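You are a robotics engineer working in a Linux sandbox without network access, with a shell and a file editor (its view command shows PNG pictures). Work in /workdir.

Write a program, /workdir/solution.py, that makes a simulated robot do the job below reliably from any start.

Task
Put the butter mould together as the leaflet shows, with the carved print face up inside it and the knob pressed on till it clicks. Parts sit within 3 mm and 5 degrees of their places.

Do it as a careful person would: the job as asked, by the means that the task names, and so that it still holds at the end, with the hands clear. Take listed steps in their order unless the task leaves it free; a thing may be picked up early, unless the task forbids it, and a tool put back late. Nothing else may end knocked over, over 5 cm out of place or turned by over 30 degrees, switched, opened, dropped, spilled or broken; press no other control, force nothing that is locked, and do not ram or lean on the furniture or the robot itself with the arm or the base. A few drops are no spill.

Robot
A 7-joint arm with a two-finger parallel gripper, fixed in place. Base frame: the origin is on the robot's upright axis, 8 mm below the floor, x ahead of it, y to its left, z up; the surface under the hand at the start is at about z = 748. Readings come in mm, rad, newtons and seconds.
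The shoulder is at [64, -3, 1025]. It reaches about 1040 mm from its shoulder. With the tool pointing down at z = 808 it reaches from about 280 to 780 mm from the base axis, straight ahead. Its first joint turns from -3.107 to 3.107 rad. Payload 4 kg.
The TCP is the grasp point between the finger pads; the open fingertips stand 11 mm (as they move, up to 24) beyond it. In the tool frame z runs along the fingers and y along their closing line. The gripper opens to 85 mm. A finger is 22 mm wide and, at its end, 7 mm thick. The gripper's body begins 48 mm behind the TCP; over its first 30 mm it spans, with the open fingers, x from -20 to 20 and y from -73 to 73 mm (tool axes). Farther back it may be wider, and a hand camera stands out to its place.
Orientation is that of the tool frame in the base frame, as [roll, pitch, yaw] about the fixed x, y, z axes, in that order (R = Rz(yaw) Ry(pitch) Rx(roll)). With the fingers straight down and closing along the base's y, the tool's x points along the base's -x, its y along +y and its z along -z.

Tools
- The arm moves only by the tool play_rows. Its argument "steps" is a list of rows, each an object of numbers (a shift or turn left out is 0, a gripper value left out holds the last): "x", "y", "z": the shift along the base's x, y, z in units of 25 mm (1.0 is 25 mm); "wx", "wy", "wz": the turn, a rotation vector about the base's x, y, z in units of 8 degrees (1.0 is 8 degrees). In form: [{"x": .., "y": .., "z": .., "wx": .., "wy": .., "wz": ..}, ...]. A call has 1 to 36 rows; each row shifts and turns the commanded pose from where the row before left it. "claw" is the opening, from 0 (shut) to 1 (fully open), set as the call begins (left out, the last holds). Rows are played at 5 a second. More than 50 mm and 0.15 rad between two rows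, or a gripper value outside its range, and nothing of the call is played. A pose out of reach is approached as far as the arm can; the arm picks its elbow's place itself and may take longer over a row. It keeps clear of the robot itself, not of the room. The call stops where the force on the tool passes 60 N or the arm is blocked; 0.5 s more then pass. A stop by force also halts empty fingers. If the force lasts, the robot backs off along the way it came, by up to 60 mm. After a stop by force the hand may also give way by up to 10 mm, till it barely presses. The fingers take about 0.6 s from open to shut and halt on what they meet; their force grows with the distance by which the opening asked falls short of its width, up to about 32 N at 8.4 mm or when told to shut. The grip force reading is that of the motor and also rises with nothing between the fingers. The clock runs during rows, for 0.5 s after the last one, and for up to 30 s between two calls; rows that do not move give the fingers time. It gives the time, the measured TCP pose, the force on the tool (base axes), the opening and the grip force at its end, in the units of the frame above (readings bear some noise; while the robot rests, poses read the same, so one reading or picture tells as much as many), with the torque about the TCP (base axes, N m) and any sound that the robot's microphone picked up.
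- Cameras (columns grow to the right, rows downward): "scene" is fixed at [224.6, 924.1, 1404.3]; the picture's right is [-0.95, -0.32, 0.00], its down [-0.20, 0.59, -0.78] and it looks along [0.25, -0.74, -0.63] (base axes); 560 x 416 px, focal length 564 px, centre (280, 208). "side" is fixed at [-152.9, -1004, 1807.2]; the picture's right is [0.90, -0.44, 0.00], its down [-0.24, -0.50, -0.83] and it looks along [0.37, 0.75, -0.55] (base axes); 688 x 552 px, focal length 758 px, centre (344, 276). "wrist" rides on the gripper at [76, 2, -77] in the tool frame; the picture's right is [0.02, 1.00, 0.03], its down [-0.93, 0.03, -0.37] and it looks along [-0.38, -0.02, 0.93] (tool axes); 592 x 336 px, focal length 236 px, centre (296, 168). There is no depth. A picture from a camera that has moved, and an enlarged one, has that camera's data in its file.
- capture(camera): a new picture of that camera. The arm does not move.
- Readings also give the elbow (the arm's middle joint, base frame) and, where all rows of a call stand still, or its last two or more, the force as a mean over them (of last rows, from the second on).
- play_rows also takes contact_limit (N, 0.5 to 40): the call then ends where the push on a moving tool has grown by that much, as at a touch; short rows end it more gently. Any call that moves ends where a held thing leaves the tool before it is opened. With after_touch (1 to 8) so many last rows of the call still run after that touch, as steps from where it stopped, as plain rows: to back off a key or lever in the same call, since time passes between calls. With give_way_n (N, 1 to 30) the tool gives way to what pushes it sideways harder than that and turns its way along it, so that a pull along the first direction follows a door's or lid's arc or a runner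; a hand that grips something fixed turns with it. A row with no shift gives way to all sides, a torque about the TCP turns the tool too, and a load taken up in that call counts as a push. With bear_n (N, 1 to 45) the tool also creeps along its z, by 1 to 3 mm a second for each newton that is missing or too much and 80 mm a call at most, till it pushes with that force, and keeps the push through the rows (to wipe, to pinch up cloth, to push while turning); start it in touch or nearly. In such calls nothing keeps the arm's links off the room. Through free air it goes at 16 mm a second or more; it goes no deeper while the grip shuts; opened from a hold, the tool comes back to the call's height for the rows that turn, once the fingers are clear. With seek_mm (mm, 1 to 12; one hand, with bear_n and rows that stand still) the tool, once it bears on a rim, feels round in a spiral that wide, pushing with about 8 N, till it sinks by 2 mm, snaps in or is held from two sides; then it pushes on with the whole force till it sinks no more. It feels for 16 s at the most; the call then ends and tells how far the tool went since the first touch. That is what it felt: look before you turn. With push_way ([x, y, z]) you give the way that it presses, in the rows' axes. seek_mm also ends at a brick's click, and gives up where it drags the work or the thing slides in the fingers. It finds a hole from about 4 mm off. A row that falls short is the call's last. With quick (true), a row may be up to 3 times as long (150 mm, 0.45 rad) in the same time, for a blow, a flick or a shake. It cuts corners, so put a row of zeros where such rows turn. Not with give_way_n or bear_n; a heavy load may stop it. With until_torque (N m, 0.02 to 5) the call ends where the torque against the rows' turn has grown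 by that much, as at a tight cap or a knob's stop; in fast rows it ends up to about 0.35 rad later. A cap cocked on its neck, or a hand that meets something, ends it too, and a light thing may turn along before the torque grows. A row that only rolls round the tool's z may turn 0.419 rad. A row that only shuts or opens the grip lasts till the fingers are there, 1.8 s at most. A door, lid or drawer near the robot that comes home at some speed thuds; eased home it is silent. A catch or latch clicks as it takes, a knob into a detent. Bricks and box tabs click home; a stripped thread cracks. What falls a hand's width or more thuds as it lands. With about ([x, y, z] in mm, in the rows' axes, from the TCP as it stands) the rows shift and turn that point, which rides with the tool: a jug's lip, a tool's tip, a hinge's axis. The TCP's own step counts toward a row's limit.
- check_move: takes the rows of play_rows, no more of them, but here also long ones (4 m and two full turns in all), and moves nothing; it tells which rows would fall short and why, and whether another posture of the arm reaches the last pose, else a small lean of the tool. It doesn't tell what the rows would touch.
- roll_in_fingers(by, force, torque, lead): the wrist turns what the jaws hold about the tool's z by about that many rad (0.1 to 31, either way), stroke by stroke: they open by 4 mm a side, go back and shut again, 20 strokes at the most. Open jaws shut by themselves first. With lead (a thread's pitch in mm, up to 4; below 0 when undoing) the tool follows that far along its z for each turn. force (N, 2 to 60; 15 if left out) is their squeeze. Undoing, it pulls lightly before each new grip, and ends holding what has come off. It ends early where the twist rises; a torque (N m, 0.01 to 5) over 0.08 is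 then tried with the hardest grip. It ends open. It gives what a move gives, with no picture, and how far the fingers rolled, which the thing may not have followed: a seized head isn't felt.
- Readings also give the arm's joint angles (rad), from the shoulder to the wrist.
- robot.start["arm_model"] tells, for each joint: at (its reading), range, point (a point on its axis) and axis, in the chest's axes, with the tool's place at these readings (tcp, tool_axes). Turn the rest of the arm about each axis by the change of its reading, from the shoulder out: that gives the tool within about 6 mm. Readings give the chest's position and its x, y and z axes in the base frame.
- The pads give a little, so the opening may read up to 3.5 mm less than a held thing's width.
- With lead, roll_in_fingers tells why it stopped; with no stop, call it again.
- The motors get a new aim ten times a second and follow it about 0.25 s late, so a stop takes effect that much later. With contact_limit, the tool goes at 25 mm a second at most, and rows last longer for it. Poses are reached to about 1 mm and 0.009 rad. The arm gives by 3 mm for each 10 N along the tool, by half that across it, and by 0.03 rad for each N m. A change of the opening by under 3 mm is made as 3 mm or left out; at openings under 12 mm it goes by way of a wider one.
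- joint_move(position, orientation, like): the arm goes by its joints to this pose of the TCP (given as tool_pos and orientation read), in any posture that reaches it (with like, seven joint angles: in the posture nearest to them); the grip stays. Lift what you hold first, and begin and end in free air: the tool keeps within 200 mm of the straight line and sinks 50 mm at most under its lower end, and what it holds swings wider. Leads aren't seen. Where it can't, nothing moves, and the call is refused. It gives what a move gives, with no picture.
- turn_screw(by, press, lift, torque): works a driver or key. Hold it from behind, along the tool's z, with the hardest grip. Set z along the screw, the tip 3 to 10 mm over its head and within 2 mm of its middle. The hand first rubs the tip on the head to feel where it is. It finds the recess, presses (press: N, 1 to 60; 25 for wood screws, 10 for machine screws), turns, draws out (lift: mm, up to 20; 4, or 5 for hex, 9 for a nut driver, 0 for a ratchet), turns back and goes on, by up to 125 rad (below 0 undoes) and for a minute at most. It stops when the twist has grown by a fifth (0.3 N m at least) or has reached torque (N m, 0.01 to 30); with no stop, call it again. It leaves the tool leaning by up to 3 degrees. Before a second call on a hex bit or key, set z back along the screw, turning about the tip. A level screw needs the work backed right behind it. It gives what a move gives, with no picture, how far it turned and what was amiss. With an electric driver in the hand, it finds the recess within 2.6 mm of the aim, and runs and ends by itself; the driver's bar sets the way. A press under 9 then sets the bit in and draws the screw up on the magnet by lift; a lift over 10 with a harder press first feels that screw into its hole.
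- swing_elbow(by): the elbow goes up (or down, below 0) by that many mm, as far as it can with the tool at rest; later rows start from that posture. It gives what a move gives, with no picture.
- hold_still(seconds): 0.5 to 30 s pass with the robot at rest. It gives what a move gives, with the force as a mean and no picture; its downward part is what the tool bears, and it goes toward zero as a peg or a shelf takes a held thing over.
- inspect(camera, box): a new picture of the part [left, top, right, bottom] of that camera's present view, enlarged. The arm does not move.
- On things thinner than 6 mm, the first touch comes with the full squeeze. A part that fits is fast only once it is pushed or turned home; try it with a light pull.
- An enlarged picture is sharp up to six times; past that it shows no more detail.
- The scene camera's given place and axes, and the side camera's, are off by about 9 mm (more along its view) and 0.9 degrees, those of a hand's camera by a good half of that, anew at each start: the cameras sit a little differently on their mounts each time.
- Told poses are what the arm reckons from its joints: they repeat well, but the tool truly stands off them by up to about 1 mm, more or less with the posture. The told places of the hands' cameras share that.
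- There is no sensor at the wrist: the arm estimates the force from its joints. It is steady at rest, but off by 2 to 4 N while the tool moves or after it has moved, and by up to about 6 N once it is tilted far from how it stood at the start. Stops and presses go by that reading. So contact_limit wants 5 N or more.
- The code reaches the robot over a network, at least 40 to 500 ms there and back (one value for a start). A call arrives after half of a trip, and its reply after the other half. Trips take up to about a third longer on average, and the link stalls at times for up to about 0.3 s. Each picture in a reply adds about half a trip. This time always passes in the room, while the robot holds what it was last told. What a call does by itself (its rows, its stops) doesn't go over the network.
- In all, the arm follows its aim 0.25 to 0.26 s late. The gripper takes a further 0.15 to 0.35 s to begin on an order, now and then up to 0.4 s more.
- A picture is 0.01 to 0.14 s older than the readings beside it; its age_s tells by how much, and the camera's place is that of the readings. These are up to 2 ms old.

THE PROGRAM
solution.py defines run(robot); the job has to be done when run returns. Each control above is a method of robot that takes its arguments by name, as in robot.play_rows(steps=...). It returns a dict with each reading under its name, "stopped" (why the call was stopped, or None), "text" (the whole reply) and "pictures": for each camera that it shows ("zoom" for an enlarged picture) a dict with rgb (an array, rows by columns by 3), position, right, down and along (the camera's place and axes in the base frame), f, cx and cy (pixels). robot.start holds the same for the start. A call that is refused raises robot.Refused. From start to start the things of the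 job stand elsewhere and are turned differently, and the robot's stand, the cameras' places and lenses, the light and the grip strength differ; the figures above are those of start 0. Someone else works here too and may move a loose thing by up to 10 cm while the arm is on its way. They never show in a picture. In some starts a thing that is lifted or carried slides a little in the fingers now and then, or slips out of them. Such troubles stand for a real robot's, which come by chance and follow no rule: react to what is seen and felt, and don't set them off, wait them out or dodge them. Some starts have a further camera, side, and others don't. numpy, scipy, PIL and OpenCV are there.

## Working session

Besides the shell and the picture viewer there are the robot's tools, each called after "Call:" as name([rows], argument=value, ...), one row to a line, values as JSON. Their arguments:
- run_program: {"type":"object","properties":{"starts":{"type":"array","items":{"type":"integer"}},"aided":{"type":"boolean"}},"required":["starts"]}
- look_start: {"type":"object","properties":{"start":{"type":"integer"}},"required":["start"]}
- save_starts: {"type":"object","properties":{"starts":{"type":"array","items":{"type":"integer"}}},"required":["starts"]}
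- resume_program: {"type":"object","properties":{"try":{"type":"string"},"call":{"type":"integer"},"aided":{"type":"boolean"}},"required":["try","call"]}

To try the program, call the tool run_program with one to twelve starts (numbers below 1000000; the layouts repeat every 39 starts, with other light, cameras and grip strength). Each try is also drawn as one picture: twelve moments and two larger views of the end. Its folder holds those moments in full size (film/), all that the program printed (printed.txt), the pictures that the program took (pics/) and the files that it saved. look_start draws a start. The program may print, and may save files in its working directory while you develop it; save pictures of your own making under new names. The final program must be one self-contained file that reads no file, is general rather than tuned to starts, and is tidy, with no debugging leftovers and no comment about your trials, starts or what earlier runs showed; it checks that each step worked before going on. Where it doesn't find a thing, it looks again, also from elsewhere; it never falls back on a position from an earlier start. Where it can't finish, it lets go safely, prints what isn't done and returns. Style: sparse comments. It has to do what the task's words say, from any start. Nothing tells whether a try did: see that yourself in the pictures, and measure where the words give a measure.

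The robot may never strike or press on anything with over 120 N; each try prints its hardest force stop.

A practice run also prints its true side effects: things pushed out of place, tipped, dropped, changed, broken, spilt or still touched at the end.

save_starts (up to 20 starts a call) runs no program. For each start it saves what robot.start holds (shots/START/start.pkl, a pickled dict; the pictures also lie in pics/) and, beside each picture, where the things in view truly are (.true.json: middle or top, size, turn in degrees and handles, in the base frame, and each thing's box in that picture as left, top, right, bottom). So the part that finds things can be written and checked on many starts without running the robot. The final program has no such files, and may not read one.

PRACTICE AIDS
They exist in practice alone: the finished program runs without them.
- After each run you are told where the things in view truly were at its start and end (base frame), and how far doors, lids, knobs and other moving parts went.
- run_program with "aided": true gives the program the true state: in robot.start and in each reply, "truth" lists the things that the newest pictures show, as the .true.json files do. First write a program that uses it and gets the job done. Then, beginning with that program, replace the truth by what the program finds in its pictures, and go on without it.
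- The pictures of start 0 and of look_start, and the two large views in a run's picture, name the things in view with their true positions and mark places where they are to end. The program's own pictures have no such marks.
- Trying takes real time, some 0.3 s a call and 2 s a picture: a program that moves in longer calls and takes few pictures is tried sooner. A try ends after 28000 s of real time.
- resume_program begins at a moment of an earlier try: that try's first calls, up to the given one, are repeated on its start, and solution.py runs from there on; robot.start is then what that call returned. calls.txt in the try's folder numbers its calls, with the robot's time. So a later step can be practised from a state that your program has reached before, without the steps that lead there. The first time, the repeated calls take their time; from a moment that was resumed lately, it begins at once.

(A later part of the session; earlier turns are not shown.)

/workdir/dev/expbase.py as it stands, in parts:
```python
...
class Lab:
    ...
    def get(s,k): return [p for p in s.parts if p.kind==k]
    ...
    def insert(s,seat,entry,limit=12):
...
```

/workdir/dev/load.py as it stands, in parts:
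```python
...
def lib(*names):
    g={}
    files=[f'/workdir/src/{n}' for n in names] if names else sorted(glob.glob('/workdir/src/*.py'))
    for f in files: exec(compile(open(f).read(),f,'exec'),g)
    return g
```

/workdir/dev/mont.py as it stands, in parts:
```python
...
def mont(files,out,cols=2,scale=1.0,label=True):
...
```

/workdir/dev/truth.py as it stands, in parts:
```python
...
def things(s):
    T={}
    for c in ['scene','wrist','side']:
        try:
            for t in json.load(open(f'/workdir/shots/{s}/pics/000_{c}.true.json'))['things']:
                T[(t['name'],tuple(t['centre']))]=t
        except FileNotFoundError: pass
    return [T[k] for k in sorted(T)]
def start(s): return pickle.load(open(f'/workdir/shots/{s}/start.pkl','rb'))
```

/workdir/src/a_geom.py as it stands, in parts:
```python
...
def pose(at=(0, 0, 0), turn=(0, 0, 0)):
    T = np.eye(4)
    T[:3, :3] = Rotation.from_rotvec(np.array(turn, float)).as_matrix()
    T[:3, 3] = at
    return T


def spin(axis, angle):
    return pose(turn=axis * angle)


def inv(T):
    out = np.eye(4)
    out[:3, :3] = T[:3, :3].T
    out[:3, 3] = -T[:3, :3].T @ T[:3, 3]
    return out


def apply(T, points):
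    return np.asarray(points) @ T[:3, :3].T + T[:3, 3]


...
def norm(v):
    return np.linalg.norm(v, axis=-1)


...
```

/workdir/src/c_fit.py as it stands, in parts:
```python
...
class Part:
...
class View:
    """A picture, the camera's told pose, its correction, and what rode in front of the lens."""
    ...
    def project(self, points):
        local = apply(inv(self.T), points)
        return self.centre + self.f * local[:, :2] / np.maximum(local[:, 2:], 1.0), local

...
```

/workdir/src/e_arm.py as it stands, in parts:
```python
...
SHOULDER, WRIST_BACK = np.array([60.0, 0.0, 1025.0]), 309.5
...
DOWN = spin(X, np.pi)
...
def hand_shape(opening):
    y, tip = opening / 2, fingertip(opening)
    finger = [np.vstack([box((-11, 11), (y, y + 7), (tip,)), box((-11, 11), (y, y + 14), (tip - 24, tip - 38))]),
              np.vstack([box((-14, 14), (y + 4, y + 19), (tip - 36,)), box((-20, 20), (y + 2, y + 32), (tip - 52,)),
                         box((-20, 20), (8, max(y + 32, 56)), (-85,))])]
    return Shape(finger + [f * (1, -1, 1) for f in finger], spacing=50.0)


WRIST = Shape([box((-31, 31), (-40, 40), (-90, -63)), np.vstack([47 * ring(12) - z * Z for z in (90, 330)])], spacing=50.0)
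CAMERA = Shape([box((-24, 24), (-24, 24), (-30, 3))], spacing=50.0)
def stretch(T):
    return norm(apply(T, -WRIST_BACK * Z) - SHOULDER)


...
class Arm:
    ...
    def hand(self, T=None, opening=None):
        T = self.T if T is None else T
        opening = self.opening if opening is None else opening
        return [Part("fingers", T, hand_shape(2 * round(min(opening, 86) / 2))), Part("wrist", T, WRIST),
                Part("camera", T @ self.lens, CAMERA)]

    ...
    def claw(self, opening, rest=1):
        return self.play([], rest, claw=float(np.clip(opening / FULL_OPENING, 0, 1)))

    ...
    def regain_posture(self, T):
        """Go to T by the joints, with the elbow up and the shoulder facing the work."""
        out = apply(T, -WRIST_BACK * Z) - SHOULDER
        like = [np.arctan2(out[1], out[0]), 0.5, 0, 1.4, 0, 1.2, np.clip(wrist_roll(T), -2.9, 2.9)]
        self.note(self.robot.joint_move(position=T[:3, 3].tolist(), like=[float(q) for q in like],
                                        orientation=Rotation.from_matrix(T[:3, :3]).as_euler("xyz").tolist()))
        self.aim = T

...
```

```bash
cd /workdir && cat dev/expbase.py dev/exp.py dev/wrap.py dev/build.sh dev/p.sh dev/load.py dev/draw.py dev/truth.py dev/exp_collect.py
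```

```text
np.set_printoptions(precision=3,suppress=True,linewidth=200)
NAMES={'mould base':'base','carved print':'print','dark yoke':'yoke','butter plunger':'plunger','plunger knob':'knob','draining block':'block','side board':'side board','end board':'end board'}
def true_parts(truth):
    return [Part(NAMES[t['name']],pose(t['centre'][:2]+t['foot_top_z'][:1],Z*t['yaw']*DEG)) for t in truth if t['name'] in NAMES]
GRIP={'print':(58,16-13),'side board':(12,70-30),'end board':(12,60-28),'yoke':(14,47-10),'plunger':(28,50),'knob':(42,8)}
class Lab:
    def __init__(s,robot):
        s.r=robot; s.arm=Arm(robot); s.parts=true_parts(robot.start['truth']); s.base=s.get('base')[0]; s.placed=[]; s.held=None
    def get(s,k): return [p for p in s.parts if p.kind==k]
    def say(s,tag,T=None):
        r=s.arm.reply; print('#%d'%len(REC.log),tag,r['time_s'],offset(T,s.arm.T) if T is not None else '',r['stopped'],'F',r['wrist_force'],r['wrist_torque'],'op',r['opening'],r['grip_force'],[ (k,v) for k,v in r.items() if k not in('stopped','text','time_s','tool_pos','orientation','wrist_force','wrist_torque','opening','grip_force','joint angles','elbow',"joints allow a turn about the tool's z of",'chest position','chest axes','pictures','truth')])
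    def to(s,T,h=None):
        s.arm.follow(s.arm.route(T,h or s.base.T[2,3]+190),rest=1)
        if abs(s.arm.reply['joint angles'][2])>.5: s.arm.note(s.r.swing_elbow(by=150))
    def calibrate(s):
        arm=s.arm; B=s.base; arm.regain_posture(pose((480,100,1000))@DOWN); views=[]
        az=np.arctan2(B.T[1,3],B.T[0,3]-60)
        for yaw,lean,d in [(-125,(0,20),230),(-60,(0,-10),230),(0,(0,25),200),(60,(0,-10),230),(125,(0,20),230)]:
            s.to(arm.viewpoint(apply(B.T,BASE_TOP*Z),d,az+yaw*DEG,np.array(lean)*DEG),890); views.append(arm.picture(B.corners))
        T0=B.T
        arm.fix=fit([B],views,slack=(10,10,10,.0005,.0005,.1),reaches=(10,10,8,8,6,4,3,2,1.2,.7,.5),calibrate=True)
        print('cal',offset(np.eye(4),arm.fix),offset(T0,B.T),B.score)
    def pick(s,p,flip=0):
        arm=s.arm; w,zt=GRIP[p.kind]
        g=pose((0,0,zt+fingertip(w)),Z*np.pi*flip)@DOWN
        arm.claw(85,0)
        s.to(shifted(p.T@g,70*Z)); v=arm.picture(p.corners); T0=p.T
        fit([p],[v],s.parts,slack=(3,3,1,.003,.003,.03)); print('look',p.kind,offset(T0,p.T),p.score)
        arm.claw(min(85,w+20),4); arm.go(p.T@g,pace=20); s.say('down',p.T@g)
        arm.claw(0,3); s.say('shut',p.T@g)
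        s.held=p; s.grip=inv(arm.T)@p.T; s.inhand(); arm.go(shifted(arm.aim,40*Z),pace=15); s.inhand()
    def inhand(s):
        arm=s.arm;p=s.held; p.T=T0=arm.T@s.grip; v=arm.picture(p.corners,5)
        fit([p],[v],slack=(3,1,3,.01,.05,.01 if p.kind!='plunger' else .05),axes=arm.T,reaches=(2,1.5,1,.7,.5,.4)); g=inv(arm.T)@p.T; print('#%d'%len(REC.log),'inhand',offset(s.grip,g),p.score); return g
    def mould(s):
        arm=s.arm;T0=s.base.T
        v=arm.picture(s.base.corners,screens=[s.held.at(arm.T@s.grip)] if s.held else [])
        fit([s.base]+s.placed,[v],slack=(3,3,1,.002,.002,.03)); print('mould',offset(T0,s.base.T),s.base.score)
    def flip_for(s,T):
        return int(abs(wrist_roll(T@DOWN))>np.pi/2)
    def settle(s,goal,n=4):
        arm=s.arm
        for i in range(n):
            d=offset(arm.T@s.grip,goal)
            if norm(d[:2])<0.35 and norm(d[3:])<.007: break
            arm.play([np.r_[0.5*d[:2],0,0.5*d[3:]*(abs(d[3:])>.005)]],1)
        return offset(goal,arm.T@s.grip)
    def insert(s,seat,entry,limit=12):
        arm=s.arm
        arm.go(shifted(seat,(entry+3)*Z)@inv(s.grip),pace=20); print('settled',s.settle(shifted(seat,(entry+3)*Z)))
        for k in range(3):
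            h=(arm.T@s.grip)[2,3]-seat[2,3]
            arm.go(shifted(arm.aim,-(h+4)*Z),pace=4,contact_limit=limit); s.say('in',seat@inv(s.grip))
            if (arm.T@s.grip)[2,3]-seat[2,3]<1.2: return True
            arm.go(shifted(arm.T,0*Z))
        return False
    def put(s,rels,entry,offs=(),back=40,high=50):
        arm=s.arm; p=s.held
        rel=min(rels,key=lambda r:abs(wrist_roll(s.base.T@r@inv(s.grip))))
        G=s.base.T@rel@inv(s.grip)
        s.to(shifted(G@pose((back,0,0)),(entry+high)*Z)); s.grip=s.inhand(); s.mould()
        for o in offs:
            print('try',o); s.insert(s.base.T@rel@pose(o),entry); arm.go(shifted(s.base.T@rel,(entry+8)*Z)@inv(s.grip),pace=8); s.grip=s.inhand(); s.mould()
        ok=s.insert(s.base.T@rel,entry)
        if p.kind=='knob':
            arm.play([],10,bear_n=40); s.say('press',s.base.T@rel@inv(s.grip)); print(arm.reply['text'][-400:]); arm.aim=arm.T
        arm.claw(GRIP[p.kind][0]+10,2); arm.go(shifted(arm.aim,70*Z),pace=20); s.held=None; p.T=s.base.T@rel
        v=arm.picture(p.corners); fit([p],[v],[s.base]+s.placed,slack=(2,2,3,.02,.02,.02),reaches=(2,1.5,1,.7,.5)); print('placed',p.kind,offset(rel,inv(s.base.T)@p.T),p.score)
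        s.placed.append(p)

def run(robot):
    L=Lab(robot); arm=L.arm; L.calibrate(); H=spin(Z,np.pi); Q=spin(Z,np.pi/2)
    def pick(p):
        L.pick(p,L.flip_for(p.T))
    pick(L.get('print')[0]); L.put([pose(BASE_TOP*Z),pose(BASE_TOP*Z)@H],8)
    for p,r in zip(L.get('side board'),(np.eye(4),H)):
        pick(p); L.put([r@pose((0,-SLOT_Y,SLOT_FLOOR))],12)
    for p,x in zip(L.get('end board'),(-GROOVE_X,GROOVE_X)):
        pick(p); L.put([pose((x,0,BASE_TOP))@Q,pose((x,0,BASE_TOP))@Q@H],58,high=25,back=0)
    for p,x in zip(L.get('yoke'),(-NOTCH_X,NOTCH_X)):
        pick(p); L.put([pose((x,0,61))@Q,pose((x,0,61))@Q@H],33,high=35,back=0)
    pick(L.get('plunger')[0]); L.put([pose(52*Z),pose(52*Z)@H],44,high=30)
    pick(L.get('knob')[0]); L.put([pose(127.5*Z)@spin(Z,a) for a in np.arange(8)*np.pi/4],11.5,high=30)

import pickle as _pk, os as _os, glob as _glob, json as _json, time as _time
def _loadpic(path):
    from PIL import Image
    d=_json.load(open(path[:-4]+'.json')); d={k:(np.array(v) if isinstance(v,list) else v) for k,v in d.items()}
    d['rgb']=np.array(Image.open(path).convert('RGB')); return d
class _Rec:
    """records calls; replays the first n calls of an earlier try"""
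    def __init__(s,robot,src=None,n=0):
        s._r=robot; s.log=[]; s._old=[]; s.src=src
        if robot is not None: s.Refused=robot.Refused; s.start=robot.start
        else: s.Refused=type('Refused',(Exception,),{})
        if src:
            s.start,old=_pk.load(open(src+'/log.pkl','rb'))
            files=[f for f in sorted(_glob.glob(src+'/pics/*.png'),key=lambda f:int(_os.path.basename(f).split('_')[0])) if not _os.path.basename(f).startswith('000')]
            for name,kw,rep in old:
                if isinstance(rep,dict):
                    for c in rep['pictures']:
                        if rep['pictures'][c] is None: rep['pictures'][c]=files.pop(0)
            s._old=old[:n] if n else old
    def __getattr__(s,name):
        def call(**kw):
            if len(s.log)<len(s._old):
                nm,_,rep=s._old[len(s.log)]
                if nm!=name and not {nm,name}<={'inspect','capture'}: raise SystemExit(f'replay mismatch at {len(s.log)+1}: {nm} vs {name}')
                s.log.append((nm,kw,rep))
                if not isinstance(rep,dict): raise s.Refused(rep)
                pics={c:_loadpic(f) for c,f in rep['pictures'].items()}
                if pics: p=next(iter(pics.values())); pics={'zoom':p,kw.get('camera'):p}
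                return dict(rep,pictures=pics)
            if s._r is None: raise SystemExit('end of replay')
            try: rep=getattr(s._r,name)(**kw)
            except s.Refused as e:
                s.log.append((name,kw,str(e))); raise
            s.log.append((name,kw,dict(rep,pictures={c:None for c in rep.get('pictures',{})})))
            return rep
        return call
_run=run
RESUME=None
def run(robot):
    r=_Rec(robot,*(RESUME or ()))
    globals()['REC']=r; t=_time.process_time()
    try: _run(r)
    finally:
        _pk.dump((r.start,r.log),open('log.pkl','wb')); print('cpu %.0f s'%(_time.process_time()-t))
#!/bin/bash
cd /workdir; cat src/*.py $@ > solution.py; python3 -c "import ast;ast.parse(open('/workdir/solution.py').read())"
#!/bin/bash
# compact print of the newest run (or given)
d=${1:-$(ls -d /workdir/runs/* | tail -1)}
sed -E 's/stopped in row ([0-9]+):.*got F/STOP F/; s/\[\(.stopped in row.*//' $d/printed.txt | cut -c1-${2:-200}
import json,glob,sys,os
import numpy as np
from PIL import Image
def pic(path):
    d=json.load(open(path[:-4]+'.json'))
    d={k:(np.array(v) if isinstance(v,list) else v) for k,v in d.items()}
    d['rgb']=np.array(Image.open(path).convert('RGB')); return d
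def lib(*names):
    g={}
    files=[f'/workdir/src/{n}' for n in names] if names else sorted(glob.glob('/workdir/src/*.py'))
    for f in files: exec(compile(open(f).read(),f,'exec'),g)
    return g
import numpy as np, cv2
from PIL import Image
def overlay(g,view,parts,others=(),up=2,reach=1.0):
    im=cv2.resize(np.clip(view.image,0,255).astype(np.uint8),None,fx=up,fy=up,interpolation=cv2.INTER_CUBIC)
    for p in parts:
        s=view.edge_samples(p,[q for q in list(parts)+list(others) if q is not p])
        if not len(s): continue
        miss,clear,scale,*_=view.match(p,s,reach)
        uv=view.project(g['apply'](p.T,s[:,:3]))[0]
        for (u,v),m,c,sc in zip(uv,miss,clear,scale):
            col=(0,255,0) if c>0.2 and abs(m)<max(0.8,0.4*sc) else (255,255,0) if c>0.2 else (255,0,0)
            cv2.circle(im,(int(round(((u+.5)*up-.5)*8)),int(round(((v+.5)*up-.5)*8))),7,col,-1,cv2.LINE_AA,3)
    return im
import json,pickle,os
def things(s):
    T={}
    for c in ['scene','wrist','side']:
        try:
            for t in json.load(open(f'/workdir/shots/{s}/pics/000_{c}.true.json'))['things']:
                T[(t['name'],tuple(t['centre']))]=t
        except FileNotFoundError: pass
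    return [T[k] for k in sorted(T)]
def start(s): return pickle.load(open(f'/workdir/shots/{s}/start.pkl','rb'))

import pickle
def run(robot):
    arm=Arm(robot); log=[]
    def to(T,h):
        r=arm.follow(arm.route(T,h),rest=2); print(r['time_s'],offset(T,arm.T).round(3),r['joint angles'],round(wrist_roll(T),2),r['stopped'])
    def shot(tag,pts=None):
        v=arm.picture(pts); log.append((tag,v.told,arm.T,arm.opening))
    base=[t for t in robot.start['truth'] if t['name']=='mould base'][0]
    arm.claw(0)
    st=[(430,-150),(640,-150),(640,150),(620,450),(430,450),(430,150)]
    if arm.T[1,3]>150: st=[st[i] for i in(4,3,2,1,0,5)]
    for x,y in st:
        to(arm.viewpoint(np.array([x,y,740.]),390,0,(0,20*DEG),2*DEG),1000); shot('over')
    B=Part('base',pose(np.add(base['centre'],(0,0,-22)),Z*base['yaw']*DEG))
    az=np.arctan2(B.T[1,3],B.T[0,3]-60)
    for yaw,lean,d in [(-125,(0,20),230),(-60,(0,-10),230),(0,(0,25),200),(60,(0,-10),230),(125,(0,20),230)]:
        to(arm.viewpoint(apply(B.T,BASE_TOP*Z),d,az+yaw*DEG,np.array(lean)*DEG),890); shot('cal',B.corners)
    pickle.dump((log,arm.mount,robot.start['truth']),open('log.pkl','wb'))
```

```bash
cd /workdir && ls runs/012_start4 runs/012_start4/film | head -50; dev/p.sh runs/012_start4 170 | head -120
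```

```text
runs/012_start4:
calls.txt
film
film.png
log.pkl
pics
printed.txt
solution.py

runs/012_start4/film:
00_0s.png
01_23s.png
02_52s.png
03_70s.png
04_90s.png
05_113s.png
06_139s.png
07_176s.png
08_209s.png
09_247s.png
10_305s.png
11_356s.png
cal [ -5.005   1.508 -10.157   0.002   0.002   0.003] [-0.282  0.466  0.304  0.     0.    -0.002] 0.8964251636988185
look print [-0.386 -0.24  -0.982 -0.     0.    -0.006] 0.943115601931558
#16 down 43.4 [-0.721  1.431 -0.221 -0.     0.002 -0.001] None F [-1.0, -0.4, 0.5] [0.01, -0.12, -0.03] op 78.0 0.0 []
#17 shut 45.7 [-0.821  1.331 -0.321 -0.     0.002 -0.001] None F [-1.3, -0.5, 1.8] [-0.08, -0.12, -0.06] op 57.6 24.7 [('mean force', [-1.0, -0.29, 0.89])]
#18 inhand [-0.446 -1.459 -0.212 -0.001 -0.003 -0.   ] 0.9112903225806451
#20 inhand [-3.087  0.579  3.094 -0.    -0.041 -0.008] 0.5703125
#22 inhand [-0.321 -1.075 -0.355 -0.003 -0.014 -0.004] 0.8261491925067351
mould [ 0.21  -0.219 -0.292  0.    -0.     0.001] 0.9380952380952381
settled [-0.172 -0.222  0.149  0.001 -0.001 -0.003]
#28 in 60.0 [ 0.303 -0.438 -0.751 -0.002 -0.003 -0.005] None F [-1.6, 0.4, 6.5] [0.02, -0.1, 0.06] op 57.6 24.7 []
placed print [-0.055 -0.306 -1.262  0.001 -0.002 -0.009] 0.9309838796256017
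look side board [-0.049  0.089 -0.191  0.001  0.    -0.001] 0.8577735691354545
#35 down 72.0 [-0.553  0.963 -0.358 -0.003 -0.002 -0.   ] None F [0.3, -1.0, 1.5] [0.26, 0.07, 0.03] op 32.0 0.1 []
#36 shut 74.0 [-0.453  1.163 -0.458 -0.003 -0.002  0.002] None F [0.7, -1.1, 1.7] [0.24, 0.07, 0.01] op 12.0 24.7 [('mean force', [0.64, -1.04, 1.64])]
#37 inhand [-0.008 -0.495 -0.419 -0.004  0.    -0.   ] 0.8649863680300811
#39 inhand [-0.749 -0.614 -0.731 -0.004 -0.006 -0.001] 0.8357947509151089
#42 inhand [-0.748 -0.144 -0.287 -0.004 -0.007 -0.003] 0.8484646474411307
mould [-0.379 -0.068  0.375  0.     0.    -0.001] 0.9586065405759578
settled [ 0.331  0.085 -0.005  0.     0.001 -0.001]
#47 in 93.0 [ 0.497  0.255  1.594  0.001  0.001 -0.001] STOP F [-1.5, -0.9, 0.6] [0.15, -0.15, 0.06] op 12.0 24.9 
#49 in 95.7 [0.497 0.255 1.594 0.001 0.001 0.001] STOP F [-1.4, -1.0, 0.5] [0.16, -0.17, 0.05] op 12.0 24.9 
#51 in 98.5 [ 0.497  0.255  1.594  0.001  0.001 -0.001] STOP F [-1.3, -1.0, 0.9] [0.34, -0.1, 0.05] op 12.0 24.9 
placed side board [-0.19  -0.203  2.248 -0.007 -0.     0.   ] 0.8664075430008136
look side board [ 0.205  0.215  0.258 -0.    -0.     0.001] 0.8725106835474495
#59 down 111.3 [ 0.099 -0.826  0.192  0.    -0.002 -0.001] None F [-0.6, -1.2, 0.6] [0.28, -0.13, -0.06] op 32.5 0.1 []
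#60 shut 113.3 [-0.001 -0.726 -0.008  0.    -0.002 -0.001] None F [-0.5, -1.4, 0.8] [0.27, -0.1, -0.06] op 12.0 25.1 [('mean force', [-0.47, -1.36, 0.57])]
#61 inhand [-0.754  0.2   -0.42   0.004 -0.007 -0.   ] 0.8609274981044549
#63 inhand [-0.064  0.397  0.055  0.001 -0.01   0.001] 0.8503888792543625
#65 inhand [0.651 0.009 0.438 0.001 0.003 0.002] 0.8535146610367986
mould [ 0.494  0.317 -0.264  0.    -0.001  0.001] 0.9492351344763077
settled [-0.296 -0.156 -0.229  0.001  0.002 -0.003]
#70 in 130.5 [ 0.418 -0.19   1.589  0.001  0.002 -0.003] None F [-4.1, -0.4, 10.5] [-0.11, -0.04, -0.04] op 12.0 25.3 []
#72 in 133.1 [ 0.418 -0.19   1.589  0.001  0.002 -0.002] None F [-4.0, -0.3, 10.4] [-0.14, -0.05, -0.02] op 12.0 24.9 []
#74 in 135.7 [ 0.418 -0.19   1.589  0.001  0.002 -0.002] None F [-3.8, -0.5, 10.2] [-0.12, -0.06, -0.03] op 12.0 24.7 []
placed side board [-0.466 -0.316  0.607  0.002 -0.007 -0.002] 0.1347737793368356
look end board [ 0.004 -0.303  0.119 -0.    -0.    -0.006] 0.8313583690364589
#82 down 148.5 [-0.502 -0.511  0.031  0.     0.004 -0.001] None F [-0.6, -0.9, 0.6] [0.22, -0.07, -0.05] op 32.5 0.0 []
#83 shut 150.6 [-0.302 -0.611  0.231  0.     0.002 -0.001] None F [0.3, -0.8, 0.9] [0.23, -0.08, -0.03] op 12.0 24.7 [('mean force', [-0.1, -0.9, 0.77])]
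#84 inhand [ 1.076 -0.108  0.123 -0.004  0.012  0.001] 0.7724963679015945
#86 inhand [-0.223 -0.287  0.725 -0.002  0.    -0.001] 0.8347492461698287
#88 inhand [-0.512 -0.852 -0.407 -0.003  0.012 -0.   ] 0.7579580822997588
mould [-0.253 -0.378  0.021 -0.    -0.    -0.001] 0.0
settled [-0.287  0.922  1.447  0.008 -0.003  0.002]
#95 in 166.1 [ 0.809  0.442 65.368  0.008 -0.008  0.001] STOP F [-2.1, -1.4, 2.2] [0.23, -0.27, -0.02] op 12.0 25.0 
#97 in 168.9 [ 2.009  0.742 65.268  0.008 -0.01   0.002] STOP F [-1.6, -1.1, 2.4] [0.2, -0.34, -0.05] op 12.0 24.9 
#99 in 171.8 [ 1.709  0.542 65.168  0.008 -0.01   0.002] STOP F [-0.9, -0.4, 2.5] [0.08, -0.16, -0.11] op 12.0 24.6 
placed end board [ 7.483  0.077 -4.634  0.     0.    -0.   ] 0.0
look end board [ 0.581  0.621  0.201 -0.     0.001 -0.002] 0.847125402477515
#107 down 185.4 [-1.316 -0.321  0.75   0.003  0.001  0.002] None F [-1.1, 1.3, 0.8] [-0.12, -0.11, 0.03] op 32.0 0.1 []
#108 shut 187.4 [-1.316 -0.321  0.55   0.003  0.001  0.002] None F [-1.0, 1.3, 0.9] [-0.12, -0.14, 0.02] op 12.0 24.5 [('mean force', [-1.06, 1.25, 0.92])]
#109 inhand [0.16  1.005 0.451 0.005 0.001 0.002] 0.734630192555433
#111 inhand [-0.821  1.097  0.634  0.003 -0.004  0.002] 0.8037192405616169
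#113 inhand [ 0.756  0.735 -0.26   0.004  0.011  0.001] 0.7951009451171464
mould [ 0.  0.  0.  0. -0.  0.] 0.0
settled [ 0.25  -0.789  1.452 -0.004 -0.002 -0.001]
#120 in 203.2 [ 0.073  0.511 65.613 -0.002 -0.003 -0.001] STOP F [-0.5, -0.2, 1.6] [0.15, -0.04, -0.06] op 12.0 25.5 
#122 in 206.0 [-0.827  2.011 65.513  0.001 -0.001 -0.002] STOP F [-0.3, 0.3, 1.7] [0.13, -0.12, -0.06] op 12.0 25.2 
#124 in 208.8 [-0.127  1.611 62.813  0.001 -0.001 -0.002] STOP F [-0.5, 1.4, 1.3] [-0.21, -0.11, -0.03] op 12.0 24.7 
placed end board [-7.485 -0.079 -4.637  0.     0.    -0.   ] 0.0
look yoke [-0.275  1.131 -0.247 -0.     0.     0.006] 0.8434572156566263
#132 down 222.9 [-2.545 -0.943 13.423  0.053 -0.084 -0.004] None F [-0.3, 1.0, 0.1] [-0.08, -0.03, 0.07] op 34.0 0.1 []
#133 shut 224.8 [-2.445 -0.943 13.723  0.054 -0.083  0.005] None F [-0.6, 0.9, 0.2] [-0.09, -0.13, 0.12] op 0.0 19.8 [('mean force', [-0.55, 0.84, 0.29])]
#134 inhand [-0.709  0.122  1.366 -0.003  0.019 -0.   ] 0.8638080303733987
#136 inhand [ 0.053  0.097  0.001 -0.004  0.014  0.002] 0.617385043919366
#138 inhand [ 0.171  0.173  0.152 -0.001 -0.004  0.   ] 0.20428822399267085
mould [ 0.  0.  0.  0. -0.  0.] 0.0
settled [-1.564 -0.146  8.932 -0.01  -0.007  0.001]
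#145 in 243.0 [-1.782  1.012 -0.216 -0.003 -0.001  0.001] None F [-0.5, -0.8, 0.6] [0.2, -0.01, 0.04] op 0.0 19.9 []
placed yoke [ 9.936  0.102 -7.852  0.     0.    -0.   ] 0.0
look yoke [ 0.436  0.654  0.021  0.     0.    -0.004] 0.7689939579437162
#152 down 255.4 [-2.043 -1.248 12.755 -0.094 -0.035  0.007] None F [-0.2, -0.8, 1.9] [0.14, 0.0, 0.01] op 34.0 0.2 []
#153 shut 257.4 [-1.943 -1.448 13.255 -0.095 -0.034 -0.   ] None F [0.2, -0.6, 1.9] [0.18, 0.03, -0.09] op 0.0 20.2 [('mean force', [0.08, -0.66, 1.9])]
#154 inhand [-0.246 -0.12   1.578  0.001 -0.006 -0.001] 0.7052338028354205
#156 inhand [0.15  0.797 0.623 0.004 0.011 0.002] 0.4049534551322895
#158 inhand [-0.294 -0.195 -0.113 -0.001  0.003 -0.001] 0.1825680116781884
mould [ 0.  0.  0. -0. -0.  0.] 0.0
settled [ -1.093   0.805 -21.009  -0.001  -0.004   0.004]
#165 in 273.2 [-1.644  0.639 30.434 -0.003 -0.005  0.003] None F [-2.7, 1.7, 2.0] [0.03, -0.35, 0.07] op 0.0 20.9 []
placed yoke [-56.065  -0.288 -43.365   0.      0.     -0.   ] 0.0
look plunger [-0.508  0.649  0.392  0.    -0.    -0.005] 0.7880047995955319
#172 down 285.0 [-1.963 -0.839 12.226 -0.098  0.018 -0.003] None F [0.2, -0.8, 1.3] [0.18, 0.03, -0.06] op 48.0 0.1 []
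#173 shut 287.0 [-2.363 -1.239 13.026 -0.097  0.016 -0.002] None F [0.2, -1.4, 1.6] [0.27, 0.06, -0.03] op 28.4 24.7 [('mean force', [0.3, -1.11, 1.57])]
#174 inhand [ 0.007 -0.181  1.062 -0.     0.017  0.002] 0.32736968511440834
#176 inhand [-0.156  0.021  1.18   0.     0.02   0.003] 0.2590855818481246
#178 inhand [-2.596  0.209 -1.305  0.01  -0.046  0.022] 0.38650884843222016
mould [ 0.  0.  0. -0.  0. -0.] 0.0
settled [  0.107   1.034 -27.655   0.004  -0.004   0.002]
#185 in 305.4 [ 1.741 -0.638 59.039  0.006 -0.02   0.001] STOP F [-2.0, -0.6, 2.3] [0.07, -0.19, 0.01] op 28.1 24.5 
#187 in 308.1 [ 3.341 -0.738 58.939  0.008 -0.022  0.001] STOP F [-2.1, -0.6, 1.6] [0.11, -0.35, 0.0] op 28.1 24.5 
#189 in 310.8 [ 3.441 -0.338 59.139  0.01  -0.027  0.001] STOP F [-1.3, -0.9, -0.5] [0.21, -0.28, -0.12] op 28.1 24.6 
placed plunger [ -0.004  -0.003 -36.961  -0.      0.      0.   ] 0.0
look knob [ 0.98  -0.313 -0.009  0.     0.    -0.   ] 0.09751136600971222
#197 down 323.1 [-2.181 -0.287 -0.098 -0.001  0.011 -0.001] None F [-1.7, -0.2, 1.3] [0.13, -0.27, -0.01] op 62.0 0.0 []
#198 shut 325.3 [-1.681 -0.087  0.202 -0.001  0.011 -0.001] None F [-1.8, 0.2, 1.6] [0.07, -0.19, -0.05] op 0.0 18.1 [('mean force', [-1.78, 0.03, 1.66])]
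#199 inhand [ 0.677  0.219  0.843  0.    -0.01   0.   ] 0.08620689655172414
#201 inhand [ 0.758 -0.049  0.488 -0.    -0.008  0.   ] 0.08223386335632075
#203 inhand [ 0.907  0.347  0.261  0.001 -0.004  0.   ] 0.17948698077415084
mould [ 0.  0.  0. -0.  0. -0.] 0.0
settled [ 1.31  -1.796  1.613  0.003 -0.001 -0.001]
#210 in 340.9 [ 0.896 -0.59  30.701  0.008  0.004 -0.003] STOP F [-0.3, -0.6, 1.8] [0.11, -0.18, 0.03] op 0.0 18.5 
#212 in 343.9 [ 5.496 -0.99  28.401  0.014 -0.003 -0.008] STOP F [-0.4, -1.5, 2.0] [0.23, -0.26, 0.03] op 0.0 18.0 
#214 in 346.8 [ 9.796 -0.09  26.501  0.022 -0.009 -0.011] STOP F [-2.1, -1.2, 3.2] [0.16, -0.34, -0.09] op 0.0 17.6 
#216 press 350.8 [15.996  0.61  21.401  0.056 -0.021 -0.011] None F [-2.0, -6.9, 39.5] [1.07, 0.37, 0.08] op 0.0 18.3 [('mean force', [-0.88, -5.66, 30.74])]
1]
wrist_force: [-2.0, -6.9, 39.5]
mean force: [-0.88, -5.66, 30.74]
wrist_torque: [1.07, 0.37, 0.08]
opening: 0.0
grip_force: 18.3
joint angles: [0.236, 0.592, -0.106, 1.756, 0.005, 0.757, -0.255]
elbow: [289.0, 49.1, 1374.9]
joints allow a turn about the tool's z of: [3.665, -4.363]
chest position: [-0.6, -0.5, 1024.7]
chest axes: [[1.0, 0.0, 0.0007], [0.0, 1.0, 0.0004], [-0.0007, -0.0004, 1.0]]
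placed knob [ -0.011  -0.008 -90.625   0.      0.     -0.   ] 0.0
cpu 2 s
```

View /workdir/start0/pics/000_scene.png

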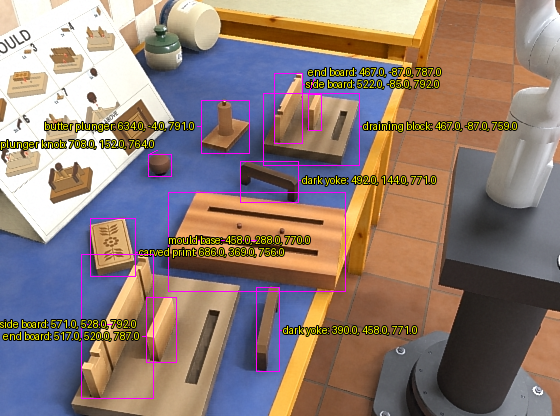

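```bash
cd /workdir && python3 -c "
import pickle
st,log=pickle.load(open('runs/012_start4/log.pkl','rb'))
for i in range(126,134):
    n,kw,r=log[i]
    print(i+1,n,{k:(v if k!='steps' else (len(v),v[0],v[-2:])) for k,v in kw.items()})
    print('   ',r['text'][:700].replace('\n',' | '))
for t in st['truth']: print(t['name'],t['centre'],t['yaw'])
"
```

```text
127 play_rows {'steps': (5, {'x': 0.0, 'y': 0.0, 'z': 0.7, 'wx': 0.0, 'wy': 0.0, 'wz': 0.0}, [{'x': 0.0, 'y': 0.0, 'z': 0.7, 'wx': 0.0, 'wy': 0.0, 'wz': 0.0}, {}])}
    time_s: 213.4 | tool_pos: [489.7, 102.4, 960.6] | orientation: [3.138, 0.012, 0.085] | wrist_force: [-2.1, -2.3, 0.4] | wrist_torque: [0.42, -0.33, -0.09] | opening: 22.0 | grip_force: 0.0 | joint angles: [0.229, 0.403, -0.003, 1.635, 0.003, 1.115, -0.15] | elbow: [222.1, 32.0, 1412.0] | joints allow a turn about the tool's z of: [4.014, -4.189] | chest position: [-0.0, 0.1, 1024.8] | chest axes: [[1.0, 0.0, 0.0], [0.0, 1.0, 0.0], [0.0, 0.0, 1.0]]
128 inspect {'camera': 'wrist', 'box': [208, 97, 374, 191]}
    3.57 times; it has an f, cx and cy of its own
129 play_rows {'steps': (18, {'x': 0.6636363636363626, 'y': 1.1839999999999997, 'z': -0.10565676433264798, 'wx': 0.011601455014727046, 'wy': -0.0041806083045636015, 'wz': 0.7741336061654026}, [{'x': 0.0, 'y': 0.0, 'z': -0.590207838186243, 'wx': -0.42888537080138717, 'wy': 0.6152701347477844, 'wz': -2.8783174788893216e-16}, {}])}
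    time_s: 218.7 | tool_pos: [671.1, 427.5, 885.8] | orientation: [3.077, -0.075, 1.281] | wrist_force: [-0.6, -1.6, 0.4] | wrist_torque: [0.36, -0.09, 0.02] | opening: 22.0 | grip_force: 0.1 | joint angles: [0.607, 1.325, -0.187, 0.042, 0.188, 1.677, 0.665] | elbow: [398.0, 228.2, 1128.0] | out of reach, approached as far as the arm can: row 17 (row 17: joint 4 at its end (1 is at the shoulder); short by 14.0 mm and 0.105 rad) | joints allow a turn about the tool's z of: [3.665, -2.269] | chest position: [-0.0, 0.1, 1024.8] | chest axes: [[1.0, 0.0, 0.0], [0.0, 1.0, 0.0], [0.0, 0.0, 1.0]]
130 inspect {'camera': 'wrist', 'box': [154, 90, 419, 241]}
    2.23 times; it has an f, cx and cy of its own
131 play_rows {'steps': (4, {}, [{}, {}]), 'claw': 0.4}
    time_s: 221.1 | tool_pos: [671.2, 427.4, 886.2] | orientation: [3.077, -0.075, 1.281] | wrist_force: [-0.8, -1.6, 0.5] | mean force: [-0.59, -1.66, 0.51] | wrist_torque: [0.36, -0.12, 0.02] | opening: 34.0 | grip_force: 0.0 | joint angles: [0.607, 1.325, -0.187, 0.042, 0.19, 1.677, 0.663] | elbow: [398.0, 227.8, 1129.0] | joints allow a turn about the tool's z of: [3.665, -2.269] | chest position: [-0.0, 0.1, 1024.8] | chest axes: [[1.0, 0.0, 0.0], [0.0, 1.0, 0.0], [0.0, 0.0, 1.0]]
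132 play_rows {'steps': (5, {'x': -0.00255344870429326, 'y': 0.011427213549127372, 'z': -0.7024706394121631, 'wx': -0.0003381995113580419, 'wy': 0.0005783021357858556, 'wz': 0.011398113497631127}, [{'x': -0.00255344870429326, 'y': 0.011427213549127372, 'z': -0.7024706394121631, 'wx': -0.0003381995113580418, 'wy': 0.0005783021357858558, 'wz': 0.011398113497631035}, {}])}
    time_s: 222.9 | tool_pos: [671.2, 428.2, 815.3] | orientation: [3.077, -0.075, 1.279] | wrist_force: [-0.3, 1.0, 0.1] | wrist_torque: [-0.08, -0.03, 0.07] | opening: 34.0 | grip_force: 0.1 | joint angles: [0.581, 1.281, -0.187, 0.37, 0.188, 1.396, 0.628] | elbow: [400.1, 217.2, 1146.0] | joints allow a turn about the tool's z of: [3.84, -2.443] | chest position: [-0.0, 0.1, 1024.8] | chest axes: [[1.0, 0.0, 0.0], [0.0, 1.0, 0.0], [0.0, 0.0, 1.0]]
133 play_rows {'steps': (3, {}, [{}, {}]), 'claw': 0.0}
    time_s: 224.8 | tool_pos: [671.3, 428.2, 815.6] | orientation: [3.077, -0.075, 1.288] | wrist_force: [-0.6, 0.9, 0.2] | mean force: [-0.55, 0.84, 0.29] | wrist_torque: [-0.09, -0.13, 0.12] | opening: 0.0 | grip_force: 19.8 | joint angles: [0.581, 1.281, -0.188, 0.372, 0.188, 1.396, 0.637] | elbow: [400.2, 216.1, 1146.0] | joints allow a turn about the tool's z of: [3.84, -2.443] | chest position: [-0.0, 0.1, 1024.8] | chest axes: [[1.0, 0.0, 0.0], [0.0, 1.0, 0.0], [0.0, 0.0, 1.0]]
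134 inspect {'camera': 'wrist', 'box': [122, 104, 465, 298]}
    1.73 times; it has an f, cx and cy of its own
mould base [487.0, 158.0, 763.0] -85.0
carved print [667.0, 250.0, 749.0] -124.0
side board [479.0, 472.0, 785.0] 87.0
end board [424.0, 475.0, 780.0] -91.0
dark yoke [674.0, 428.0, 765.0] -107.0
side board [502.0, -122.0, 785.0] -87.0
end board [447.0, -125.0, 780.0] 93.0
dark yoke [626.0, -150.0, 765.0] -30.0
butter plunger [681.0, 39.0, 785.0] -59.0
plunger knob [350.0, 166.0, 757.0] -104.0
draining block [447.0, -125.0, 752.0] -87.0
```

View /workdir/runs/012_start4/film.png

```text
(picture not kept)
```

```bash
cd /workdir && cat dev/mont.py && python3 -c "
import sys; sys.path.insert(0,'dev')
from truth import *
s=start(0)
print(s.keys()); 
for j in s['arm_model']['joints'] if 'joints' in s['arm_model'] else s['arm_model']: print(j)
print({k:v for k,v in s['arm_model'].items() if k!='joints'})
import collections
for i in range(39):
    print(i,[(t['name'][:9],[int(v) for v in t['centre']],int(t['yaw']),[int(v) for v in t.get('size',[])]) for t in things(i) if t['name'] not in ('mould base','carved print','dark yoke','butter plunger','plunger knob','draining block','side board','end board')])
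" | cut -c1-250; ls runs/008_start17/pics | grep png; python3 dev/mont.py /tmp/m.png 3 0.8 $(ls runs/008_start17/pics/*.png | grep -v 000_ | head -6)
```

```text
import sys
from PIL import Image, ImageDraw
def mont(files,out,cols=2,scale=1.0,label=True):
    ims=[Image.open(f).convert('RGB') if isinstance(f,str) else Image.fromarray(f) for f in files]
    if scale!=1: ims=[i.resize((int(i.width*scale),int(i.height*scale)),Image.LANCZOS) for i in ims]
    w=max(i.width for i in ims);h=max(i.height for i in ims)
    rows=(len(ims)+cols-1)//cols
    M=Image.new('RGB',(w*cols,h*rows))
    for k,i in enumerate(ims):
        M.paste(i,((k%cols)*w,(k//cols)*h))
        if label and isinstance(files[k],str): ImageDraw.Draw(M).text(((k%cols)*w+2,(k//cols)*h+2),files[k][-34:],fill=(255,255,0))
    M.save(out)
if __name__=='__main__':
    mont(sys.argv[4:],sys.argv[1],int(sys.argv[2]),float(sys.argv[3]))
dict_keys(['stopped', 'text', 'time_s', 'tool_pos', 'orientation', 'wrist_force', 'wrist_torque', 'opening', 'grip_force', 'joint angles', 'elbow', 'chest position', 'chest axes', 'pictures', 'arm_model'])
at
range
point
axis
slides
tcp
tool_axes
{'at': [0.92171, 0.5517, 1.64462, 1.55299, -0.55135, 1.62351, -2.43788], 'range': [[-3.05433, 3.05433], [-2.19911, 2.19911], [-3.05433, 3.05433], [0.03491, 2.53073], [-3.05433, 3.05433], [-2.04204, 2.04204], [-3.05433, 3.05433]], 'point': [[60.0, 0.0
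0 []
1 []
2 []
3 []
4 []
5 []
6 []
7 []
8 []
9 []
10 [('leaflet', [840, 361, 875], -79, [420, 193, 265])]
11 []
12 []
13 []
14 []
15 []
16 []
17 []
18 []
19 []
20 []
21 []
22 []
23 []
24 []
25 [('leaflet', [830, -22, 880], -92, [420, 193, 265])]
26 []
27 []
28 []
29 [('leaflet', [875, 307, 878], -82, [420, 193, 265])]
30 []
31 []
32 []
33 []
34 []
35 [('leaflet', [861, 285, 871], -90, [420, 193, 265])]
36 []
37 []
38 []
000_scene.png
000_side.png
000_wrist.png
004_wrist.png
006_wrist.png
009_wrist.png
011_wrist.png
014_wrist.png
016_wrist.png
019_zoom.png
021_zoom.png
024_zoom.png
026_zoom.png
029_zoom.png
```

View /tmp/m.png

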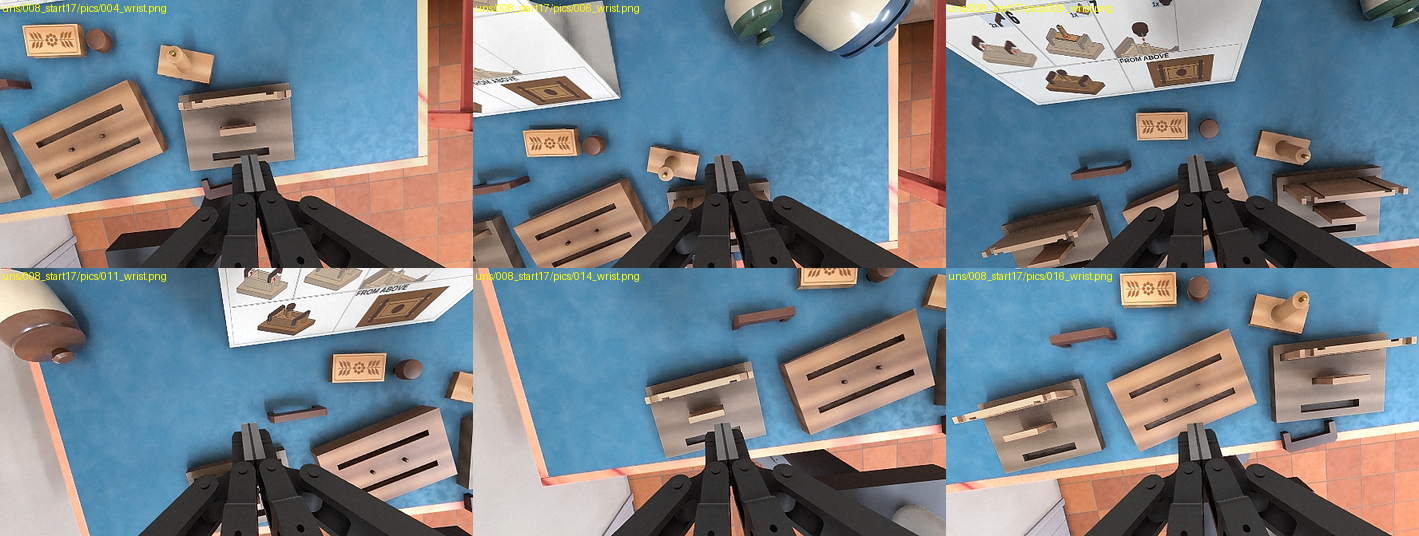

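```bash
cd /workdir && cat > /tmp/ik.py <<'E'
import sys,pickle; sys.path.insert(0,'dev')
from load import *; g=lib(); globals().update(g)
np.set_printoptions(precision=3,suppress=True,linewidth=200)
st,log=pickle.load(open('runs/012_start4/log.pkl','rb'))
m=st['arm_model']; P=np.array(m['point']); print(P); print(norm(P[3]-P[1]),norm(P[5]-P[3]),norm(np.array(m['tcp'])-P[5]))
U,F=420.8,314.4
def joints(T):
    out=apply(T,-WRIST_BACK*Z)-SHOULDER
    bend=np.arccos(np.clip((out@out-U*U-F*F)/(2*U*F),-1,1))
    lift=np.arctan2(norm(out[:2]),out[2])-np.arctan2(F*np.sin(bend),U+F*np.cos(bend))
    az=np.arctan2(out[1],out[0])
    a,b,c=Rotation.from_matrix((inv(spin(Z,az)@spin(Y,lift+bend))@T)[:3,:3]).as_euler('ZYZ')
    return np.array([az,lift,0,bend,a,b,c])
for n,kw,r in log[:60:3]+log[128:133]:
    if n=='play_rows':
        T=pose(r['tool_pos'],Rotation.from_euler('xyz',r['orientation']).as_rotvec()); print(np.array(r['joint angles']),joints(T),round(stretch(T)))
E
python3 /tmp/ik.py
cat > /tmp/exp_hand.py <<'E'

def run(robot):
    arm=Arm(robot)
    import pickle; out=[]
    for T,op in [(pose((480,100,1000))@spin(Z,0.0)@DOWN,85),(pose((480,100,1000))@spin(Z,-np.pi/2)@DOWN,85),(pose((480,100,1000))@spin(Z,-np.pi/2)@DOWN,22),(pose((480,100,1000))@spin(Z,0)@DOWN,22)]:
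        arm.regain_posture(T); arm.claw(op,4)
        p=robot.start['pictures']['scene']; v=View(p); uv=v.project(apply(T,np.array([[0,0,-70.]])))[0][0]
        b=[int(uv[0]-112),max(0,int(uv[1]-83))]; b=b+[b[0]+224,b[1]+166]
        z=robot.inspect(camera='scene',box=b)['pictures']['zoom']; out.append((z,arm.T,arm.opening,arm.lens))
    pickle.dump(out,open('hand.pkl','wb'))
E
dev/build.sh /tmp/exp_hand.py
```

```text
[[  60.     0.  -128.4]
 [  56.5   -4.1    0. ]
 [ 116.5  -63.6  192.8]
 [ 178.  -113.1  387.9]
 [ 354.6   -4.1  367.4]
 [ 445.6   48.8  355.8]
 [ 445.9   48.8  188.4]]
420.84398534373753 314.40702918350917 309.5008077533886
[ 0.206  0.567 -0.082  1.529 -0.11   1.15  -0.923] [ 0.259  0.565  0.     1.53   0.157  1.155 -2.258] 535
[-0.328  0.911 -0.888  1.286  0.375  1.403  2.044] [0.095 0.734 0.    1.309 0.228 1.371 0.623] 587
[ 0.454  1.023  0.169  0.881 -0.154  1.248  0.665] [0.392 1.023 0.    0.877 0.001 1.242 2.554] 667
[ 0.45   1.107  0.157  0.937 -0.159  1.112  0.661] [0.393 1.106 0.    0.933 0.    1.105 2.564] 658
[ 0.45   1.056  0.157  0.911 -0.148  1.187  0.654] [0.393 1.057 0.    0.908 0.    1.179 2.564] 662
[ 0.34   0.648 -0.009  1.799 -0.014  0.693  1.312] [0.349 0.648 0.    1.802 0.022 0.69  1.825] 464
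[ 0.34   0.67  -0.009  1.808 -0.009  0.661  1.309] [0.348 0.67  0.    1.808 0.018 0.662 1.828] 462
[ 0.843  0.906 -0.007  0.96   0.009  1.278  0.668] [ 0.848  0.905  0.     0.96  -0.003  1.277  2.473] 654
[ 0.81   0.504  0.759  1.88  -0.435  0.93  -1.325] [ 0.28   0.432  0.     1.86   0.005  0.853 -1.385] 448
[ 0.565  0.532  0.272  1.897 -0.199  0.737 -1.67 ] [ 0.377  0.527  0.     1.889 -0.005  0.724 -1.272] 439
[ 0.56   0.557  0.265  1.909 -0.213  0.7   -1.658] [ 0.376  0.553  0.     1.902 -0.004  0.686 -1.275] 436
[ 0.56   0.557  0.265  1.909 -0.213  0.7   -1.658] [ 0.376  0.553  0.     1.902 -0.004  0.686 -1.273] 436
[-0.019  0.541  0.38   1.724 -0.243  0.923 -1.023] [-0.271  0.526  0.     1.714  0.001  0.899 -1.893] 488
[ 0.607  1.325 -0.187  0.042  0.188  1.677  0.665] [ 0.612  1.314  0.     0.059 -0.004  1.67   2.475] 735
[ 0.607  1.325 -0.187  0.042  0.19   1.677  0.663] [ 0.612  1.319  0.     0.047 -0.004  1.678  2.474] 735
[ 0.581  1.281 -0.187  0.37   0.188  1.396  0.628] [ 0.613  1.273  0.     0.377 -0.005  1.392  2.479] 722
[ 0.581  1.281 -0.188  0.372  0.188  1.396  0.637] [ 0.613  1.274  0.     0.375 -0.004  1.394  2.469] 723
```

Call:
run_program(starts=[0])

```text
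start 0: the program ran to its end; ended at 27 s after 12 calls; force stops 0; side effects: none; picture: runs/013_start0/film.png
truly, at the start (base frame, mm): mould base middle [458.0, 288.0, 770.0], turned 7.0 degrees; carved print middle [686.0, 369.0, 756.0], turned 127.0 degrees; side board middle [571.0, 528.0, 792.0], turned 98.0 degrees; end board middle [517.0, 520.0, 787.0], turned -84.0 degrees; dark yoke middle [390.0, 458.0, 771.0], turned 99.0 degrees; side board middle [522.0, -85.0, 792.0], turned -87.0 degrees; end board middle [467.0, -87.0, 787.0], turned 93.0 degrees; dark yoke middle [492.0, 144.0, 771.0], turned -11.0 degrees; butter plunger middle [634.0, -4.0, 791.0], turned -96.0 degrees; plunger knob middle [708.0, 152.0, 764.0], turned 163.0 degrees; draining block middle [467.0, -87.0, 759.0], turned -87.0 degrees
truly, at the end (base frame, mm): mould base middle [458.0, 288.0, 770.0], turned 7.0 degrees; carved print middle [686.0, 369.0, 756.0], turned 127.0 degrees; side board middle [571.0, 528.0, 792.0], turned 98.0 degrees; end board middle [517.0, 520.0, 787.0], turned -84.0 degrees; dark yoke middle [390.0, 458.0, 771.0], turned 99.0 degrees; side board middle [522.0, -85.0, 792.0], turned -87.0 degrees; end board middle [467.0, -87.0, 787.0], turned 93.0 degrees; dark yoke middle [492.0, 144.0, 771.0], turned -11.0 degrees; butter plunger middle [634.0, -4.0, 791.0], turned -96.0 degrees; plunger knob middle [708.0, 152.0, 764.0], turned 163.0 degrees; draining block middle [467.0, -87.0, 759.0], turned -87.0 degrees; leaflet middle [875.0, 177.0, 881.0], turned -94.0 degrees
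```

```bash
cd /workdir && cat > /tmp/h.py <<'E'
import sys,pickle; sys.path.insert(0,'dev')
from load import *; g=lib(); globals().update(g)
from mont import mont
out=pickle.load(open('runs/013_start0/hand.pkl','rb')); ims=[]
for z,T,op,lens in out:
    v=View(z); im=cv2.resize(np.array(z['rgb'],np.uint8),None,fx=1.3,fy=1.3,interpolation=cv2.INTER_CUBIC)
    for p,col in ((Part('f',T,hand_shape(2*round(op/2))),(255,0,0)),(Part('w',T,WRIST),(0,255,0)),(Part('c',T@lens,CAMERA),(255,0,255))):
        for s in p.shape.solids:
            uv=(v.project(apply(p.T,s))[0]*1.3).astype(np.int32); cv2.polylines(im,[cv2.convexHull(uv)],True,col,1)
    ims.append(im)
mont(ims,'/tmp/m.png',2)
E
python3 /tmp/h.py
```

```text
(no output)
```

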